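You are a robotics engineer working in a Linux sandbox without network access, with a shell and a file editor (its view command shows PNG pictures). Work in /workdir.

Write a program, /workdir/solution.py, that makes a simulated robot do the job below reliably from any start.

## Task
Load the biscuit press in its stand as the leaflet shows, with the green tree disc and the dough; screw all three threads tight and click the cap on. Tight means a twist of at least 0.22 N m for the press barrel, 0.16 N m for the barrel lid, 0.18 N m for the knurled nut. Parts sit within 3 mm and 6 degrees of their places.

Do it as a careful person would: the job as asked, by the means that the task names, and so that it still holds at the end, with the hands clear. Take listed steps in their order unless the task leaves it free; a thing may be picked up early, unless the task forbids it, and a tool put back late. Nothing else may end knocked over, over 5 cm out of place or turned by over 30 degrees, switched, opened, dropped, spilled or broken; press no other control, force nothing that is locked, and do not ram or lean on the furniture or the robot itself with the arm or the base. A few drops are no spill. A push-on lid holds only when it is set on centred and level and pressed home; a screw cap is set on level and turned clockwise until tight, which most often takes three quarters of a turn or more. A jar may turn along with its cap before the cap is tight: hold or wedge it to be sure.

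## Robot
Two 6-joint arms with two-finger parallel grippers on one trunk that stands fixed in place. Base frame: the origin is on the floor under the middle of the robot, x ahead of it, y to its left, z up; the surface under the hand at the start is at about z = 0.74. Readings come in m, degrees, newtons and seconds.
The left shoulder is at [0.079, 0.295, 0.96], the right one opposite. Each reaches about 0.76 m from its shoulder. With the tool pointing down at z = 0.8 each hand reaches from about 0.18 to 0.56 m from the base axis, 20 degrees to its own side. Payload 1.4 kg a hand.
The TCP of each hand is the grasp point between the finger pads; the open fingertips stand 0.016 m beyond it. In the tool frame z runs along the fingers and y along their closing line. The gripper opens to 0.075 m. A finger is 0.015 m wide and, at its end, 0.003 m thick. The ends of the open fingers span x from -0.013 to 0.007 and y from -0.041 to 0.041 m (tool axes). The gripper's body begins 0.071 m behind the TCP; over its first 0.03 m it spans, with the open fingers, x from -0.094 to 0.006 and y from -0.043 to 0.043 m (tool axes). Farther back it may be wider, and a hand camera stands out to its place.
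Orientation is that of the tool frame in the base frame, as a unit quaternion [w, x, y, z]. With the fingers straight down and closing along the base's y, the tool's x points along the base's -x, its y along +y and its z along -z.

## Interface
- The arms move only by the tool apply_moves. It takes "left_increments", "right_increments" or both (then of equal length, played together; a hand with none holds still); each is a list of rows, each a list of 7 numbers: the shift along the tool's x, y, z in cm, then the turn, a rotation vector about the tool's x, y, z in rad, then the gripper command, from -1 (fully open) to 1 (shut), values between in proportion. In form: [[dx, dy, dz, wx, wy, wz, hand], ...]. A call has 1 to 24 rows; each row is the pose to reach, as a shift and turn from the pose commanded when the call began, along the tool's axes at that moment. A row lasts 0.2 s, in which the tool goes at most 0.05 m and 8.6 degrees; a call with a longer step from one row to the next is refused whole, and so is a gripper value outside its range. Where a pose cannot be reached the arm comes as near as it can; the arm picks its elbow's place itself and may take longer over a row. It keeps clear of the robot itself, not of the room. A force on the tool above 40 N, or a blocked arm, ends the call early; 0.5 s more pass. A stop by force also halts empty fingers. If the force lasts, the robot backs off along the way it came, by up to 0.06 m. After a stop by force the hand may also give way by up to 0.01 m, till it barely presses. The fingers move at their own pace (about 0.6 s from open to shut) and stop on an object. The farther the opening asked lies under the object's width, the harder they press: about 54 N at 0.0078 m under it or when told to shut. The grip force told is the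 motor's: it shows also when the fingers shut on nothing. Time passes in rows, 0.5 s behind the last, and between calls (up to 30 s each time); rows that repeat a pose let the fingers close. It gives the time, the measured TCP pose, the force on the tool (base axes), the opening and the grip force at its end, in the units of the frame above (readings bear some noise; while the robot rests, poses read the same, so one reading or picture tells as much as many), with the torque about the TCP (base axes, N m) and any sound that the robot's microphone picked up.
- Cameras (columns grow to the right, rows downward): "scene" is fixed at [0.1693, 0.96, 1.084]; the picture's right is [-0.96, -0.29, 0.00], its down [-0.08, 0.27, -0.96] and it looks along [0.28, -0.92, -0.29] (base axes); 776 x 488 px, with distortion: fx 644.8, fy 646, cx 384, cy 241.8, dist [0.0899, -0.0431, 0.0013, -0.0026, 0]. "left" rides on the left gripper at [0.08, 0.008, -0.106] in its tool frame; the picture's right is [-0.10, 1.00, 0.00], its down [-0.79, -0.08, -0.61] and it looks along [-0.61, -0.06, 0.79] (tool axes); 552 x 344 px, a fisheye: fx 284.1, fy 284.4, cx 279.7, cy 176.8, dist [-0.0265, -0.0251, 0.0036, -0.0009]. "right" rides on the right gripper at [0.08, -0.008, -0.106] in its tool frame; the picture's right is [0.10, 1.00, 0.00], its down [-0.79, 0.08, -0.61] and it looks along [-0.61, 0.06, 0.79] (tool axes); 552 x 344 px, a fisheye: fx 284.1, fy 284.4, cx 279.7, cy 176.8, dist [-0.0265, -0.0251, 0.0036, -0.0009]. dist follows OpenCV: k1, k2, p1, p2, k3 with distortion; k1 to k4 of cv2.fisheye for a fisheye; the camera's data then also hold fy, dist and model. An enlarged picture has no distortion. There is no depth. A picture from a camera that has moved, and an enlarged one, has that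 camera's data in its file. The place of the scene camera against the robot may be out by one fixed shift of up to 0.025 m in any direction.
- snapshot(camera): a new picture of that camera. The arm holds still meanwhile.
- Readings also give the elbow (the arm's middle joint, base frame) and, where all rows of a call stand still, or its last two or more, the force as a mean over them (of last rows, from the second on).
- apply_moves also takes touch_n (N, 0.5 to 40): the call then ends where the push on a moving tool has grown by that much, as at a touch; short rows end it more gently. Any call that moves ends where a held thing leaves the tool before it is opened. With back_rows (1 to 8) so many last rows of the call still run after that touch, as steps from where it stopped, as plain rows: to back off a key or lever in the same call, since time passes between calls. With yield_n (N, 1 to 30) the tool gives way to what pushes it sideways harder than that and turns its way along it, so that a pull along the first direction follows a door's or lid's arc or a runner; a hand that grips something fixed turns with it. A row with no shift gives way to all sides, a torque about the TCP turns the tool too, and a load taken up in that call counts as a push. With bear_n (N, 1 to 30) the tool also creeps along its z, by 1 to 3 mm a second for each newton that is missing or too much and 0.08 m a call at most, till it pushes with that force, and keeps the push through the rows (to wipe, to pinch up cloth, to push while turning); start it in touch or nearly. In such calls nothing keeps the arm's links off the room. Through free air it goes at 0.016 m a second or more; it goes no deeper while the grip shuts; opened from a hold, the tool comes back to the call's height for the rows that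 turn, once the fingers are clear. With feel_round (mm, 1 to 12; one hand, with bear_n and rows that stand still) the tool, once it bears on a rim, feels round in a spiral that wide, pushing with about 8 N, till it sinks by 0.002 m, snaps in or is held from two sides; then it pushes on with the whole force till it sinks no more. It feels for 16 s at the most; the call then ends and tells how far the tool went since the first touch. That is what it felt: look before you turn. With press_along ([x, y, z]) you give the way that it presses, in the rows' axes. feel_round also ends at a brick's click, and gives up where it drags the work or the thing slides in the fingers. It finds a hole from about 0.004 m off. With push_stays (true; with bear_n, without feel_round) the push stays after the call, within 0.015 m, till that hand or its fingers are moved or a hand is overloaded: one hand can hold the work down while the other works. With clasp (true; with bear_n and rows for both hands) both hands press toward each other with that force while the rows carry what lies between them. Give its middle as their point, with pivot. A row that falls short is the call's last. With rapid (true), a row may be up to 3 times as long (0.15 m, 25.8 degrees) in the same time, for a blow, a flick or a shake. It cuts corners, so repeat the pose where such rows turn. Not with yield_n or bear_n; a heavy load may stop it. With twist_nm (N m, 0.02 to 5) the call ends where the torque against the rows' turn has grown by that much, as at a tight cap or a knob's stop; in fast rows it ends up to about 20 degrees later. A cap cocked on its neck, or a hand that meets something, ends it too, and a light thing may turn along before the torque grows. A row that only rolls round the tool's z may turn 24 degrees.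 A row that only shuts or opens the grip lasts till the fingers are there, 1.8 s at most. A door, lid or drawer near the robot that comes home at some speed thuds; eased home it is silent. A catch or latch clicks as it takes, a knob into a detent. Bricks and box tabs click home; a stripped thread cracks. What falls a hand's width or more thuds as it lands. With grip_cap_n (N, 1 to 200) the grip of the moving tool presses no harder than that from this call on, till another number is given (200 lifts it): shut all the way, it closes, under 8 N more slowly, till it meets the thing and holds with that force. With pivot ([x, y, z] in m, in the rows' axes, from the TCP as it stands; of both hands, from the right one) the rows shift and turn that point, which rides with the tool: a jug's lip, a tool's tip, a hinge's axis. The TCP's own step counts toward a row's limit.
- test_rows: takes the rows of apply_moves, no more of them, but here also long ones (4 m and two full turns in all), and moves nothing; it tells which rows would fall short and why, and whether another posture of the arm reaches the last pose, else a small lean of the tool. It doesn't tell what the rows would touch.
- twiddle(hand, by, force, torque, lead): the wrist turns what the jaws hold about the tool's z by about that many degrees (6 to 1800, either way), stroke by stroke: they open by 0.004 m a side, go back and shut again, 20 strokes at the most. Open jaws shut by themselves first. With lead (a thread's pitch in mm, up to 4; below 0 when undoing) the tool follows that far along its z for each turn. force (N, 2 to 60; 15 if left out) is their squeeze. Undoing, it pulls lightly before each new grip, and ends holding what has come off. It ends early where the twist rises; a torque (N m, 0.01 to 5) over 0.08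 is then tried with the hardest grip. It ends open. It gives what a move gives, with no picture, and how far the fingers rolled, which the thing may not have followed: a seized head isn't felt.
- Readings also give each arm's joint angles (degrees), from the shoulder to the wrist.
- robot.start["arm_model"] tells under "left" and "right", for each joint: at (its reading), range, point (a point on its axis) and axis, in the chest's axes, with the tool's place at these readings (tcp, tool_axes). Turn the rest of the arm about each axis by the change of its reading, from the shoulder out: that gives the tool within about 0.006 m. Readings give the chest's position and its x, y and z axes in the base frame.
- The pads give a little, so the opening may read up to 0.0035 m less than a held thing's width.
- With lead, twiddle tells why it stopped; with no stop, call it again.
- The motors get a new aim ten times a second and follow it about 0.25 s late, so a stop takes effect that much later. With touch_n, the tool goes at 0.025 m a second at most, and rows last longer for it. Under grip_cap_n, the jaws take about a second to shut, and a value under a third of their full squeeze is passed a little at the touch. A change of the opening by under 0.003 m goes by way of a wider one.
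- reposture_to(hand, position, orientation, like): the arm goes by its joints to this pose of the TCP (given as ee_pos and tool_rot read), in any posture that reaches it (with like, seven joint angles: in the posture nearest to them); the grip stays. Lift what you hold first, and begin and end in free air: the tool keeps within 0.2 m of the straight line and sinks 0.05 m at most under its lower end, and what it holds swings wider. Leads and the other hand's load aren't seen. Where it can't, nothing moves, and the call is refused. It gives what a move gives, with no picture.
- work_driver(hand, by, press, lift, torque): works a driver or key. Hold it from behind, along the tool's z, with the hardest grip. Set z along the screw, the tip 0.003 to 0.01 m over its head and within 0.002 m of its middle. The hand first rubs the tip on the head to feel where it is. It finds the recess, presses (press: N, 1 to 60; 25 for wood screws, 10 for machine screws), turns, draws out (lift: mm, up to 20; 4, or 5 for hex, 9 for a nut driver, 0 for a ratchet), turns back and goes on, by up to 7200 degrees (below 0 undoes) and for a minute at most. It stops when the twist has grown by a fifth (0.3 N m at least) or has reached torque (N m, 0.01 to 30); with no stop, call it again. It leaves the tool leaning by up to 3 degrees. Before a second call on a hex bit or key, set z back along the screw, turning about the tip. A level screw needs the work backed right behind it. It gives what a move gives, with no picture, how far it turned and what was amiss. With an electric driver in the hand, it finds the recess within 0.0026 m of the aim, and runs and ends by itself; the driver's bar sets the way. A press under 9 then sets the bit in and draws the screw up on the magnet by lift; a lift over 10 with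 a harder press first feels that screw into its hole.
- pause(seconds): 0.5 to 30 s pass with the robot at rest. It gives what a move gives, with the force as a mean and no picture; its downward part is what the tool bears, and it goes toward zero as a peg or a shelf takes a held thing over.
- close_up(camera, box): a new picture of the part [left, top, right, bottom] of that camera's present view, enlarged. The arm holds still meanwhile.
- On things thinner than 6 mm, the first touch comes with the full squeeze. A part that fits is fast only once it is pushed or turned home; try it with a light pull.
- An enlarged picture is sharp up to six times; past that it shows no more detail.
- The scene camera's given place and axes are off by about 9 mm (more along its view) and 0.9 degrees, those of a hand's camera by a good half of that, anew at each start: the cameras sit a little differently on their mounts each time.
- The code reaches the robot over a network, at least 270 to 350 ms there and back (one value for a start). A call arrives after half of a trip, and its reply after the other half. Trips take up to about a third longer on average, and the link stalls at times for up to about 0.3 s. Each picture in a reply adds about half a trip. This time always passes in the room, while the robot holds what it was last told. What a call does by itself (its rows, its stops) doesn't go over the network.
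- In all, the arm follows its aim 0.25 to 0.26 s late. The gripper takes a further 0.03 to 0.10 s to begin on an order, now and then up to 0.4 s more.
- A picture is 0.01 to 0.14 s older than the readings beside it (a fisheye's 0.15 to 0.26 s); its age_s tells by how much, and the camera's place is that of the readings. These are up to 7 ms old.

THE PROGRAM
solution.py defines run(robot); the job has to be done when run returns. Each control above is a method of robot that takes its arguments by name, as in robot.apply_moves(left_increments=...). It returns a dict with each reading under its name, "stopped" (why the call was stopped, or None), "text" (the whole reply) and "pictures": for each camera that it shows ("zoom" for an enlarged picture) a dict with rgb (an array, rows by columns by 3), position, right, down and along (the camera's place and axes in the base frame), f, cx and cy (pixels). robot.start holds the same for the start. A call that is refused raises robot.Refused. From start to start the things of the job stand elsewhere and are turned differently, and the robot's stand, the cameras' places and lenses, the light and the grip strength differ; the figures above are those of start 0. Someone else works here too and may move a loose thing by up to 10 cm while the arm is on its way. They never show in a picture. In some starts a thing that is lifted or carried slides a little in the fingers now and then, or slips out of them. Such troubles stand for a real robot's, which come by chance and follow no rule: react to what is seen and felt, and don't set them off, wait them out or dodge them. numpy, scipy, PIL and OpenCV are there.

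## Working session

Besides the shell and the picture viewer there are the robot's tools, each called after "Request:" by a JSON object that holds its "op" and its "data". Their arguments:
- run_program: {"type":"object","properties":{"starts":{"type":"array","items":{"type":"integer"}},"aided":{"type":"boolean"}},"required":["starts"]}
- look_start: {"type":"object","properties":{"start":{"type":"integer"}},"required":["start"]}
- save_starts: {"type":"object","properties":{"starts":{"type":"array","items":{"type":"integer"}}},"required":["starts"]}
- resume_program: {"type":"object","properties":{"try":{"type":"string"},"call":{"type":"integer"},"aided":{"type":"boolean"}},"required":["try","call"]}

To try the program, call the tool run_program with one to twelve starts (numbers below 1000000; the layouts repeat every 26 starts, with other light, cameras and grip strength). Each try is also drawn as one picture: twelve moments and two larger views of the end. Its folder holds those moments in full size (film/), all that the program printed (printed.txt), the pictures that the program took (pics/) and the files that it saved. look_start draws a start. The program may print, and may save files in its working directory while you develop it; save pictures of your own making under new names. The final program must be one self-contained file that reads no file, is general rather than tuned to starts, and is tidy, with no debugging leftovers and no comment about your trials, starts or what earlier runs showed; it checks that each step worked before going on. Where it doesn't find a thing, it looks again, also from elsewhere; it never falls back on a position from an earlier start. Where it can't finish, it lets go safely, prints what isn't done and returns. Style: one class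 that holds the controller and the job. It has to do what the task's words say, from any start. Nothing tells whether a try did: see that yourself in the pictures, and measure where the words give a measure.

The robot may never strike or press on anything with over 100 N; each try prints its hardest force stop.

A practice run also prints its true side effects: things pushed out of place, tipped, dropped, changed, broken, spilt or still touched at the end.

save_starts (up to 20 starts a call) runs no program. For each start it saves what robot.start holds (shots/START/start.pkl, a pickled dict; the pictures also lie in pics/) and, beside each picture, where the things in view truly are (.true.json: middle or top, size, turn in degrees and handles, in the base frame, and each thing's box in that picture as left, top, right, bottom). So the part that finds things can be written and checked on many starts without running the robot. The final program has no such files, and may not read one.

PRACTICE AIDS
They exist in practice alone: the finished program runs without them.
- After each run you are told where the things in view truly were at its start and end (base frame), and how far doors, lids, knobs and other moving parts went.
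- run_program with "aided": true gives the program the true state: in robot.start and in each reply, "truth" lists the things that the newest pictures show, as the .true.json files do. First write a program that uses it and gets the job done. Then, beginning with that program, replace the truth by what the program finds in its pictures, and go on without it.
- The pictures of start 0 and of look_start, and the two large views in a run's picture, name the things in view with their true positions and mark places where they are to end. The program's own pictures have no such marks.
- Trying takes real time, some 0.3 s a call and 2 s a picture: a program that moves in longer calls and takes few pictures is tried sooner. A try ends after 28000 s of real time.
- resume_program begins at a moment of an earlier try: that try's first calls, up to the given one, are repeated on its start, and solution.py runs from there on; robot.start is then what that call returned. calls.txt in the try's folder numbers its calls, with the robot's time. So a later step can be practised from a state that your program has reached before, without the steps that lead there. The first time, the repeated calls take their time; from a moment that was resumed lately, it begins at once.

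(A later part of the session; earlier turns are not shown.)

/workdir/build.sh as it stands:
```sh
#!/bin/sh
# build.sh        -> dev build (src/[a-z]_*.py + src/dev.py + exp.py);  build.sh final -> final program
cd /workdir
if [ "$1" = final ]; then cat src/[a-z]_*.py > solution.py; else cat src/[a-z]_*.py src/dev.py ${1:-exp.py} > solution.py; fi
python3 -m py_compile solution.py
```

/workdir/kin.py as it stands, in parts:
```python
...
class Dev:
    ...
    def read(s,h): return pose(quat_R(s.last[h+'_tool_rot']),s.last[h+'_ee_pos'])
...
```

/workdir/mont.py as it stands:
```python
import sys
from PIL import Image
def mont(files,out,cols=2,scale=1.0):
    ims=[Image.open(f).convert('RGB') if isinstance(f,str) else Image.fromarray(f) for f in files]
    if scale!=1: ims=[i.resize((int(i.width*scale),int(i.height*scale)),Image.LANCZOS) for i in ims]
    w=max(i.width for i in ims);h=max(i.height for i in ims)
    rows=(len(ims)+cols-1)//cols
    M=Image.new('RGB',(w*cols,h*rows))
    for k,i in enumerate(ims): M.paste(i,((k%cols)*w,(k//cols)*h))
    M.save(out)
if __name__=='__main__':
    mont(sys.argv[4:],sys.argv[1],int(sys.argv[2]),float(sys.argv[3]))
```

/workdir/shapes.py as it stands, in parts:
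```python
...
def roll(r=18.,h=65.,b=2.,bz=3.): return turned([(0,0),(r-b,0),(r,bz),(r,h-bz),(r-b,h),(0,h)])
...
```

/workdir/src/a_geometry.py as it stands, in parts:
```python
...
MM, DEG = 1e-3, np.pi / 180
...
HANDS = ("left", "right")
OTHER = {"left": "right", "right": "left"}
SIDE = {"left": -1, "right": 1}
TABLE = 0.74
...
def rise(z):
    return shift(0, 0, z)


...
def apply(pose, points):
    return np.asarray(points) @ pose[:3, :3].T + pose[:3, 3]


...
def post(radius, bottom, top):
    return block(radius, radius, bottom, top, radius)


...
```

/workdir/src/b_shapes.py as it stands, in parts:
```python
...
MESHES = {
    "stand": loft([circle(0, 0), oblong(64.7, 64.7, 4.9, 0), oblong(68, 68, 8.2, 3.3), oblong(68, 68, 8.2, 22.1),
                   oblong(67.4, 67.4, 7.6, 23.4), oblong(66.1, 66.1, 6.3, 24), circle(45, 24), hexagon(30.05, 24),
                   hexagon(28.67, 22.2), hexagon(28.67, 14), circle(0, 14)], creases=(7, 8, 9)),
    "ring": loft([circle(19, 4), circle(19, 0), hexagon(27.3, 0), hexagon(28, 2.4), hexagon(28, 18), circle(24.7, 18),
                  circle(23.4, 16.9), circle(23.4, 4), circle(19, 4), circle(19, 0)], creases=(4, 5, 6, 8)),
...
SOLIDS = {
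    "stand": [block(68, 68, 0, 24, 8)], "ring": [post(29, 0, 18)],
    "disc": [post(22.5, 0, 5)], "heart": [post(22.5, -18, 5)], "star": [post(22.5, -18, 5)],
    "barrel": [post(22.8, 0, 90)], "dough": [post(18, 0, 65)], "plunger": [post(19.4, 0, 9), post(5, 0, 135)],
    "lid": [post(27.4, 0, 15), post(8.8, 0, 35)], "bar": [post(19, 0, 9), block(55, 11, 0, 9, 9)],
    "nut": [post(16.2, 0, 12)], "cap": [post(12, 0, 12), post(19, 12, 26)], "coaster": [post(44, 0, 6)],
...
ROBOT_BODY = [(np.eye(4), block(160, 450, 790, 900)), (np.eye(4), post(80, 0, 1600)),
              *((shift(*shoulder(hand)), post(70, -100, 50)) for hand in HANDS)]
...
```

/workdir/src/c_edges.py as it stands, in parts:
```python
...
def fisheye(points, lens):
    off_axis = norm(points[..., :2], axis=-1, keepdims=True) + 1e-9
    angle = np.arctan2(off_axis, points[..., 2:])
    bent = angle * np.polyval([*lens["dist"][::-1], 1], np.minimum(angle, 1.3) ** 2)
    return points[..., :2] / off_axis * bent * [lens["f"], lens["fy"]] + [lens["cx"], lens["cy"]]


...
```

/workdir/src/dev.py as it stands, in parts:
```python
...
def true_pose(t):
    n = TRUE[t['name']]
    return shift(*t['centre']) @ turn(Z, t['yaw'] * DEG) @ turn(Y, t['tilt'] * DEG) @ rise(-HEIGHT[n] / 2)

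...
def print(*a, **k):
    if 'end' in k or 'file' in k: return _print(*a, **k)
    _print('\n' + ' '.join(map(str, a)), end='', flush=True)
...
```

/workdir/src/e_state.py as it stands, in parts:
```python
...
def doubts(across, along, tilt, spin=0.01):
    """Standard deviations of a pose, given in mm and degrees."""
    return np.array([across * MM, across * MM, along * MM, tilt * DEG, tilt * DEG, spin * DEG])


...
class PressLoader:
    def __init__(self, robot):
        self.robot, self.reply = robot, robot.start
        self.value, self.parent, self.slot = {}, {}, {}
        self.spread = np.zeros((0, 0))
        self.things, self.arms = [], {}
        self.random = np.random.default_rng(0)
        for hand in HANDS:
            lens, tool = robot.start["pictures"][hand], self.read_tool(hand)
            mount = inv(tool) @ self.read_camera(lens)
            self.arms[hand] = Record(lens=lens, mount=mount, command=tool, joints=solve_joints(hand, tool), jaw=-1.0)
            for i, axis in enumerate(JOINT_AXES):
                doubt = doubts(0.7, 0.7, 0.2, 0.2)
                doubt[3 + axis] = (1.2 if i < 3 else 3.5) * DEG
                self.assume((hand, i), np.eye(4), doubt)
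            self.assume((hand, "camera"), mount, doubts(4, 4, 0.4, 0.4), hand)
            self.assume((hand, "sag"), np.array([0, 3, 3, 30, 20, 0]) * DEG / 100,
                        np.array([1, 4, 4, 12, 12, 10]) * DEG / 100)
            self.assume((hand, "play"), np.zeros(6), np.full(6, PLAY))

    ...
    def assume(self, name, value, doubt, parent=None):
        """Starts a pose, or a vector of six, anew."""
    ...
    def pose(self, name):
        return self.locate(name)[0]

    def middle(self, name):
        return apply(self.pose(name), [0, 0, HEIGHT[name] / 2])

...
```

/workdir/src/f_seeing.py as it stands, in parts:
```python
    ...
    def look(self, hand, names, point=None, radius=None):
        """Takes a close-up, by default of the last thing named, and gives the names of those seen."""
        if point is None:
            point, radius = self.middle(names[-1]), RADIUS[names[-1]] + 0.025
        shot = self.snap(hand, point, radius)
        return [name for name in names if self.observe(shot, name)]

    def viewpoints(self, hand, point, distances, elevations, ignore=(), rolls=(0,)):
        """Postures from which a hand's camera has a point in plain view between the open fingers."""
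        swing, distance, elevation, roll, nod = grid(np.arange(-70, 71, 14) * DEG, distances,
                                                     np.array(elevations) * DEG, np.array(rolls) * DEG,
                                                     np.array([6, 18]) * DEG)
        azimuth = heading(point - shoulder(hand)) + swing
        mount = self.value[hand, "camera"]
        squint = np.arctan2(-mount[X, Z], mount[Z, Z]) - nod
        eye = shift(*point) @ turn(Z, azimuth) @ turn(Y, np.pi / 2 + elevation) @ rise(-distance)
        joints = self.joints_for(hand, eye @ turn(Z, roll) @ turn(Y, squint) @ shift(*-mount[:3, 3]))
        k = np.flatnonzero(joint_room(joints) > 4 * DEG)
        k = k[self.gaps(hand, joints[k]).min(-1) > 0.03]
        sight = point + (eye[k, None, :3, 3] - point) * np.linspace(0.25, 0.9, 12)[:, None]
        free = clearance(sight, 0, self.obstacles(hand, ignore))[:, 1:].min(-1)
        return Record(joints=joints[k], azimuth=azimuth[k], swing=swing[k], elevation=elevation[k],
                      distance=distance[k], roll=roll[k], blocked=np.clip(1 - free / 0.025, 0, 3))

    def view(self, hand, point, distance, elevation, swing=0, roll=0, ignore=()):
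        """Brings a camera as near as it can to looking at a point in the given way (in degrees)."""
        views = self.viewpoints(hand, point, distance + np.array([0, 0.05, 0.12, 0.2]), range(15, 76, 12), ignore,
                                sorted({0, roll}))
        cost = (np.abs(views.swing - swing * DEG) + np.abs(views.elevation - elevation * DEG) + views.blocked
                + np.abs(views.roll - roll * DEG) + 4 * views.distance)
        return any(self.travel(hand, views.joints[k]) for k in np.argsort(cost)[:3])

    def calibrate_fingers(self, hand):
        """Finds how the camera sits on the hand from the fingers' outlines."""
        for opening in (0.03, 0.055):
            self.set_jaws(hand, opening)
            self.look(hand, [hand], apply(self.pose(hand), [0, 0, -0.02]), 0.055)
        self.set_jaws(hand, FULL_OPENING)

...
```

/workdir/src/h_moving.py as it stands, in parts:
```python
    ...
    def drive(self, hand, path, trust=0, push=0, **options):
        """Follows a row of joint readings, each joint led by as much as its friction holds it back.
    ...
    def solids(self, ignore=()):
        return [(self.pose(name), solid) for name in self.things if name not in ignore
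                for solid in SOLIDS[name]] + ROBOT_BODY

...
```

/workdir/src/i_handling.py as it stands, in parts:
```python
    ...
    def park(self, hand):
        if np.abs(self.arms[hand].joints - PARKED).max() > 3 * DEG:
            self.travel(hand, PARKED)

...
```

```bash
cd /workdir && ./lg | grep -v 'snapshot taken $' | cut -c1-250
```

```text
   #514 right 7 {} p [416.74  74.03 976.91] lag [-0.   -0.86 -8.99] F [-0.9, 0.9, 1.4] M [-0.02, 0.03, -0.03] w 0.0364 53.8
   #515 right 4 {} p [415.86  72.79 973.26] lag [ -7.38  -8.08 -23.41] F [-0.8, 0.1, 1.6] M [0.03, -0.05, -0.03] w 0.0364 54.3
3 lagq [ 0.02  1.38  1.16  1.73  0.02 -0.34] load [ 0.    1.51  1.19  0.43 -0.02 -0.  ]
>> cap est [  0.8  -1.7 222.8] foot 209.8 lean 0.8 true [  1.  -1. 223.] yaw -16.0 tilt 1 stand [0.421, 0.079] 163.0
[0.422, 0.078, 0.893] [0.423, 0.082, 0.794] [0.036, 0.036, 0.065]
   #517 right 4 {} p [414.02  71.82 968.51] lag [-16.11 -15.35 -31.27] F [0.1, 0.5, 2.7] M [0.08, -0.08, 0.04] w 0.0364 53.8
6 lagq [ 0.28  1.41  1.63  4.11  0.27 -0.36] load [ 0.    3.02  2.38  0.87 -0.03 -0.  ]
>> cap est [ -1.1  -2.7 218. ] foot 205.0 lean 1.0 true [  0.  -2. 219.] yaw -16.0 tilt 1 stand [0.421, 0.079] 163.0
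[0.421, 0.078, 0.889] [0.423, 0.082, 0.79] [0.036, 0.036, 0.065]
   #519 right 4 {} p [413.77  72.94 960.91] lag [-26.76 -27.88 -57.58] F [0.9, 0.5, 7.5] M [0.09, -0.06, 0.01] w 0.0364 53.8
9 lagq [ 0.14  3.31  2.84  6.36  0.14 -0.15] load [ 0.    4.54  3.56  1.3  -0.05 -0.  ]
>> cap est [ -1.4  -1.6 210.3] foot 197.3 lean 1.4 true [  1.  -2. 212.] yaw -16.0 tilt 1 stand [0.421, 0.079] 163.0
[0.422, 0.078, 0.883] [0.423, 0.082, 0.785] [0.036, 0.036, 0.065]
   #521 apply_moves heard: snap 
   #521 right 4 {} p [414.63  71.65 956.45] lag [-35.14 -40.04 -66.69] F [0.7, 1.9, 9.6] M [0.18, -0.16, 0.02] w 0.0364 54.2
12 lagq [-0.13  3.39  3.73  8.71  0.26  0.07] load [ 0.    6.05  4.74  1.74 -0.07 -0.  ]
>> cap est [ -0.5  -2.9 205.9] foot 192.9 lean 1.3 true [  2.  -1. 209.] yaw -16.0 tilt 1 stand [0.421, 0.079] 163.0
[0.422, 0.078, 0.881] [0.423, 0.082, 0.783] [0.036, 0.036, 0.065]
   #523 right 4 {} p [412.48  73.27 948.65] lag [-48.91 -52.86 -88.86] F [0.1, 0.1, 13.8] M [0.12, -0.1, 0.02] w 0.0364 53.9
15 lagq [ 0.04  5.54  4.4  11.35  0.01 -0.3 ] load [ 0.    7.56  5.91  2.17 -0.08 -0.  ]
>> cap est [ -2.7  -1.3 198.1] foot 185.1 lean 1.5 true [  2.   0. 202.] yaw -16.0 tilt 1 stand [0.421, 0.079] 163.0
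[0.422, 0.079, 0.874] [0.423, 0.082, 0.777] [0.036, 0.036, 0.065]
   #525 apply_moves stops so far: 1|stopped in row 4 (right hand): the arm was blocked; the commanded pose is now the measured one 
   #525 right 4 {} p [419.27  77.98 950.53] lag [ -65.94  -73.8  -112.04] F [-1.6, -1.2, 3.8] M [-0.03, 0.06, -0.02] w 0.0364 53.6
18 lagq [0. 0. 0. 0. 0. 0.] load [ 0.    9.08  7.07  2.61 -0.1  -0.  ]
>> cap est [  4.4   3.8 200.3] foot 187.3 lean 1.2 true [  5.   3. 201.] yaw -16.0 tilt 2 stand [0.421, 0.079] 163.0
[0.425, 0.081, 0.873] [0.423, 0.082, 0.776] [0.036, 0.036, 0.065]Traceback (most recent call last):
  File "solution.py", line 1040, in run
    try: experiment(d)
         ~~~~~~~~~~^^^
  File "solution.py", line 1079, in experiment
    d.drive(h,np.array([q]*4),push=np.linspace(f0,f,4));f0=f;text=d.reply['text'];print(f,'lagq',(solve_joints(h,d.arms[h].command)-d.arms[h].joints)/DEG,'load',joint_loads(h,q,[(6,PAD,f)]))
    ~~~~~~~^^^^^^^^^^^^^^^^^^^^^^^^^^^^^^^^^^^^^^^^^^^^
  File "solution.py", line 762, in drive
    done = self.send(hand, frames(hand, path + friction * leads[1:] + strain)[6], **options)
  File "solution.py", line 997, in send
    q0 = self.arms[hand].joints; ok = super().send(hand, aims, **o); a = self.arms[hand]
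                                      ~~~~~~~~~~~~^^^^^^^^^^^^^^^^^
  File "solution.py", line 737, in send
    self.reply = self.robot.apply_moves(**{hand + "_increments": rows.round(6).tolist()}, **options)
                 ~~~~~~~~~~~~~~~~~~~~~~^^^^^^^^^^^^^^^^^^^^^^^^^^^^^^^^^^^^^^^^^^^^^^^^^^^^^^^^^^^^^
  File "solution.py", line 984, in call
    t0 = time.time(); r = getattr(s.r, name)(**kw); s.real += time.time() - t0; s.n += 1; s.take(r); s.pics += name == 'close_up'
                          ~~~~~~~~~~~~~~~~~~^^^^^^
           ~~~~~~~~~~~~^^
Refused: row 1 steps farther than a row can; nothing moved
```

```bash
cd /workdir
cp exp.py old/exp_steps.py
python3 - <<'E'
p='src/h_moving.py';s=open(p).read()
s=s.replace("for solid in SOLIDS[name]] + ROBOT_BODY","for solid in SOLIDS[name]] + ROBOT_BODY + self.unexplored")
open(p,'w').write(s)
p='src/e_state.py';s=open(p).read()
s=s.replace("        self.random =","        self.unexplored = [(rise(TABLE), post(2000, 0, 135))]\n        self.random =")
open(p,'w').write(s)
E
cat > exp.py <<'E'

def wide(d,h,tag):
    r=d.robot.snapshot(camera=h);p=r['pictures'][h];n=d.robot.n
    cv2.imwrite('d/w%04d.png'%n,p['rgb'][...,::-1])
    pickle.dump(dict(hand=h,tag=tag,lens={k:v for k,v in p.items() if k!='rgb'},camera=d.pose((h,'camera')),poses={k:d.pose(k) for k in HANDS},joints={k:d.arms[k].joints for k in HANDS},truth=dict(d.robot.truth)),open('d/w%04d.pkl'%n,'wb'))
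def experiment(d):
    zooms={}
    for h in HANDS:
        d.park(OTHER[h])
        d.view(h,np.array([.47,-.05*SIDE[h],TABLE]),.45,51);wide(d,h,'raw');d.calibrate_fingers(h)
        if 'stand' not in d.things: d.assume('stand',true_pose(d.robot.truth['stand']),doubts(20,.3,.1,5))
        d.look(h,['stand'],d.middle('stand'),.17)
        for style in ((0.3, 40, 35, -30), (0.28, 65, 0, 30), (0.3, 40, -35, 30)):
            if d.view(h, d.middle("stand"), *style, ignore=["stand"]): d.look(h, ["stand"])
        for x,y in ((.5,.1),(.33,.38)):
            print('view',d.view(h,np.array([x,-y*SIDE[h],TABLE]),.42,51 if x>.4 else 63),d.pose((h,'camera'))[:3,3]);wide(d,h,'survey')
            for n,t in list(d.robot.truth.items()):
                if n in MESHES and n not in('stand','heart','star') and n not in zooms:
                    c=apply(inv(d.pose((h,'camera'))),t['centre']);u=fisheye(c,d.arms[h].lens)
                    if 25<u[0]<527 and 25<u[1]<170 and norm(c)<.6:
                        zooms[n]=1;d.assume(n,true_pose(t),doubts(6,.3,.1,3));d.look(h,[n]);d.things.remove(n)
    pickle.dump(d.robot.truth,open('truth.pkl','wb'));d.verdict=len(zooms)
E
./build.sh
```

```text
(no output)
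```

Request:
{"op": "run_program", "data": {"starts": [52,53,56], "aided": true}}

```text
start 52: the program ran to its end; ended at 65 s after 47 calls; force stops 0; side effects: none; picture: runs/023_start52/film.png
truly, at the start (base frame, m): filling stand middle [0.421, 0.078, 0.752], turned 164.0 degrees; disc ring middle [0.31, 0.33, 0.749], turned -86.0 degrees; tree disc middle [0.523, 0.338, 0.76], turned -80.0 degrees; chilled dough roll middle [0.489, 0.523, 0.772], turned -20.0 degrees; press plunger middle [0.366, -0.205, 0.807], turned -42.0 degrees; finger bar middle [0.523, -0.134, 0.744], turned -121.0 degrees; press barrel middle [0.377, 0.243, 0.785], turned -148.0 degrees; barrel lid middle [0.592, 0.155, 0.757], turned -73.0 degrees; knurled nut middle [0.287, -0.14, 0.746], turned -178.0 degrees; push cap middle [0.37, -0.078, 0.753], turned -21.0 degrees; heart disc middle [0.536, 0.261, 0.76], turned -80.0 degrees; disc rest middle [0.523, 0.338, 0.749], turned -80.0 degrees; star disc middle [0.51, 0.415, 0.76], turned -80.0 degrees; dough coaster middle [0.35, 0.475, 0.743], turned -90.0 degrees
truly, at the end (base frame, m): filling stand middle [0.421, 0.078, 0.752], turned 164.0 degrees; disc ring middle [0.31, 0.33, 0.749], turned -86.0 degrees; tree disc middle [0.523, 0.338, 0.76], turned -80.0 degrees; chilled dough roll middle [0.489, 0.523, 0.772], turned -20.0 degrees; press plunger middle [0.366, -0.205, 0.807], turned -42.0 degrees; finger bar middle [0.523, -0.134, 0.744], turned -121.0 degrees; press barrel middle [0.377, 0.243, 0.785], turned -148.0 degrees; barrel lid middle [0.592, 0.155, 0.757], turned -73.0 degrees; knurled nut middle [0.287, -0.14, 0.746], turned -178.0 degrees; push cap middle [0.37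, -0.078, 0.753], turned -21.0 degrees; dough coaster middle [0.35, 0.475, 0.743], turned -90.0 degrees; star disc middle [0.51, 0.415, 0.76], turned -80.0 degrees; disc rest middle [0.523, 0.338, 0.749], turned -80.0 degrees; heart disc middle [0.536, 0.261, 0.76], turned -80.0 degrees
calls 47 pics 21 real 51 in calls 49 9

start 53: the program ran to its end; ended at 64 s after 46 calls; force stops 0; side effects: none; picture: runs/023_start53/film.png
truly, at the start (base frame, m): filling stand middle [0.392, 0.04, 0.752], turned 68.0 degrees; disc ring middle [0.661, 0.14, 0.749], turned -2.0 degrees; tree disc middle [0.57, 0.311, 0.76], turned -96.0 degrees; chilled dough roll middle [0.353, 0.415, 0.758], turned -146.0 degrees; press plunger middle [0.47, -0.084, 0.807], turned -177.0 degrees; finger bar middle [0.642, 0.017, 0.744], turned 114.0 degrees; press barrel middle [0.546, 0.138, 0.785], turned 150.0 degrees; barrel lid middle [0.546, 0.01, 0.757], turned 119.0 degrees; knurled nut middle [0.49, -0.38, 0.746], turned 164.0 degrees; push cap middle [0.548, -0.153, 0.753], turned -25.0 degrees; dough coaster middle [0.413, 0.333, 0.743], turned -124.0 degrees; heart disc middle [0.562, 0.234, 0.76], turned -96.0 degrees; disc rest middle [0.57, 0.311, 0.749], turned -96.0 degrees
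truly, at the end (base frame, m): filling stand middle [0.392, 0.04, 0.752], turned 68.0 degrees; disc ring middle [0.661, 0.14, 0.749], turned -2.0 degrees; tree disc middle [0.57, 0.311, 0.76], turned -96.0 degrees; chilled dough roll middle [0.353, 0.415, 0.758], turned -146.0 degrees; press plunger middle [0.47, -0.084, 0.807], turned -177.0 degrees; finger bar middle [0.642, 0.017, 0.744], turned 114.0 degrees; press barrel middle [0.546, 0.138, 0.785], turned 150.0 degrees; barrel lid middle [0.546, 0.01, 0.757], turned 119.0 degrees; knurled nut middle [0.49, -0.38, 0.746], turned 164.0 degrees; push cap middle [0.548, -0.153, 0.753], turned -25.0 degrees; dough coaster middle [0.413, 0.333, 0.743], turned -124.0 degrees; star disc middle [0.577, 0.389, 0.76], turned -96.0 degrees; disc rest middle [0.57, 0.311, 0.749], turned -96.0 degrees; heart disc middle [0.562, 0.234, 0.76], turned -96.0 degrees
calls 46 pics 20 real 51 in calls 49 8

start 56: the program ran to its end; ended at 64 s after 46 calls; force stops 0; side effects: none; picture: runs/023_start56/film.png
truly, at the start (base frame, m): filling stand middle [0.499, 0.074, 0.752], turned 48.0 degrees; disc ring middle [0.251, -0.029, 0.749], turned 4.0 degrees; tree disc middle [0.281, 0.238, 0.76], turned -32.0 degrees; chilled dough roll middle [0.272, 0.086, 0.772], turned -119.0 degrees; press plunger middle [0.473, -0.074, 0.807], turned 147.0 degrees; finger bar middle [0.596, -0.271, 0.744], turned 131.0 degrees; press barrel middle [0.502, 0.24, 0.785], turned -72.0 degrees; barrel lid middle [0.595, -0.111, 0.757], turned -161.0 degrees; knurled nut middle [0.693, -0.012, 0.746], turned -111.0 degrees; push cap middle [0.755, -0.137, 0.753], turned -9.0 degrees; heart disc middle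 [0.347, 0.196, 0.76], turned -32.0 degrees; disc rest middle [0.281, 0.238, 0.749], turned -32.0 degrees; star disc middle [0.215, 0.28, 0.76], turned -32.0 degrees; dough coaster middle [0.159, 0.194, 0.743], turned -45.0 degrees
truly, at the end (base frame, m): filling stand middle [0.499, 0.074, 0.752], turned 48.0 degrees; disc ring middle [0.251, -0.029, 0.749], turned 4.0 degrees; tree disc middle [0.281, 0.238, 0.76], turned -32.0 degrees; chilled dough roll middle [0.272, 0.086, 0.772], turned -119.0 degrees; press plunger middle [0.473, -0.074, 0.807], turned 147.0 degrees; finger bar middle [0.596, -0.271, 0.744], turned 131.0 degrees; press barrel middle [0.502, 0.24, 0.785], turned -72.0 degrees; barrel lid middle [0.595, -0.111, 0.757], turned -161.0 degrees; knurled nut middle [0.693, -0.012, 0.746], turned -111.0 degrees; push cap middle [0.755, -0.137, 0.753], turned -9.0 degrees; star disc middle [0.215, 0.28, 0.76], turned -32.0 degrees; disc rest middle [0.281, 0.238, 0.749], turned -32.0 degrees; heart disc middle [0.347, 0.196, 0.76], turned -32.0 degrees; dough coaster middle [0.159, 0.194, 0.743], turned -45.0 degrees
calls 46 pics 20 real 50 in calls 49 8
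```

```bash
cd /workdir && ./lg | tr '\n' ' ' | sed 's/  */ /g'; python3 mont.py v/a.png 3 0.85 runs/023_start52/d/w*.png runs/023_start56/d/w*.png
```

```text
 #3 snapshot taken #5l left 0.74/2/3.2 #7l left 0.74/0/0.1 #9l stand 0.67/3/29.5 #11l stand 0.71/2/3.0 #13l stand 0.75/1/2.6 #15l stand 0.62/2/1.9 view True [0.19 0.24 1.16] #17 snapshot taken #18l ring 0.48/3/16.2 #19l plunger 0.63/3/9.8 #20l barrel 0.40/4/13.6 view True [0.15 0.33 1.11] #22 snapshot taken #23l disc 0.47/10/11.4 #24l dough 0.78/1/6.4 #27 snapshot taken #29r right 0.70/2/3.3 #31r right 0.71/1/0.6 #33r stand 0.77/5/36.3 #35r stand 0.76/3/3.8 #37r stand 0.81/6/3.7 #39r stand 0.62/10/4.7 view True [ 0.23 -0.22 1.11] #41 snapshot taken #42r bar 0.45/5/14.0 #43r lid 0.67/2/7.8 #44r MISS-coaster 0.23/1/6.2 view True [ 0.15 -0.32 1.12] #46 snapshot taken 
```

View /workdir/v/a.png

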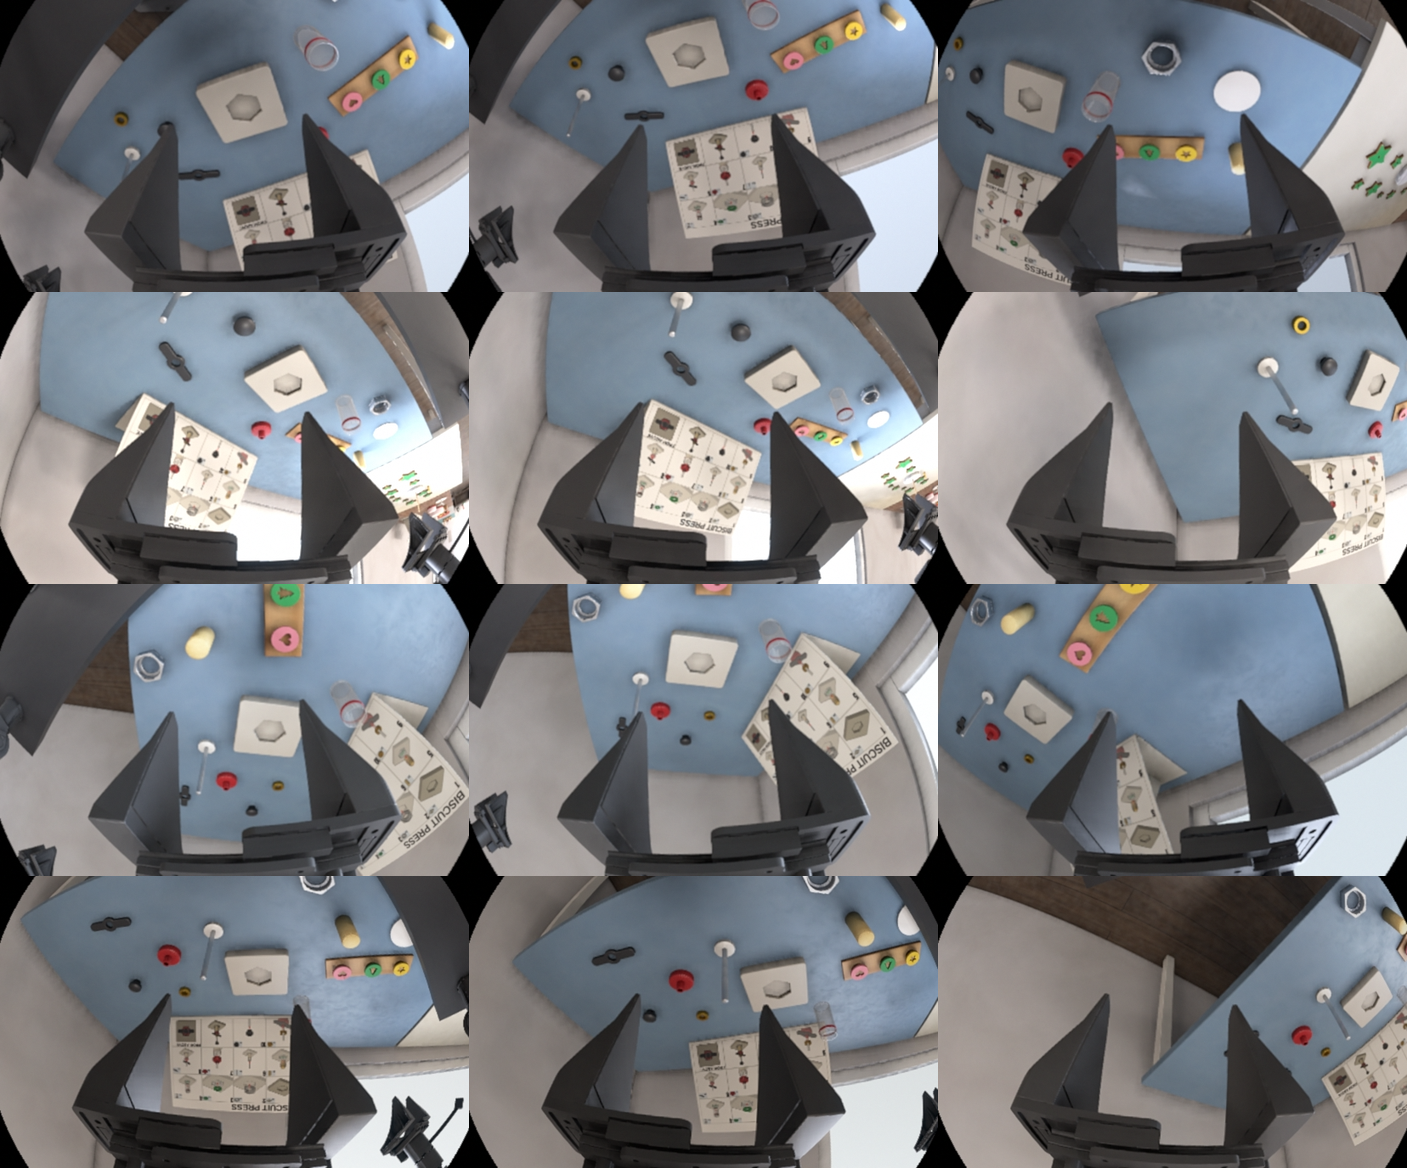

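```bash
cd /workdir && python3 - <<'E'
p='src/f_seeing.py';s=open(p).read()
s=s.replace("distance=distance[k], roll=roll[k],","distance=distance[k], roll=roll[k], nod=nod[k],")
s=s.replace("+ np.abs(views.roll - roll * DEG) + 4 * views.distance)","+ np.abs(views.roll - roll * DEG) + 4 * views.distance - views.nod / 2)")
open(p,'w').write(s)
s=open('exp.py').read()
s=s.replace("for x,y in ((.5,.1),(.33,.38)):","for x,y in ((.55,.08),(.38,.38),(.28,.08)):").replace(".42,51 if x>.4 else 63",".48 if x>.4 else .42,51 if x>.4 else 63")
s=s.replace("    pickle.dump(d.robot.truth,open","    d.robot.snapshot(camera='scene');pickle.dump(d.robot.truth,open")
open('exp.py','w').write(s)
E
./build.sh; cp exp.py old/exp_survey.py
```

```text
(no output)
```

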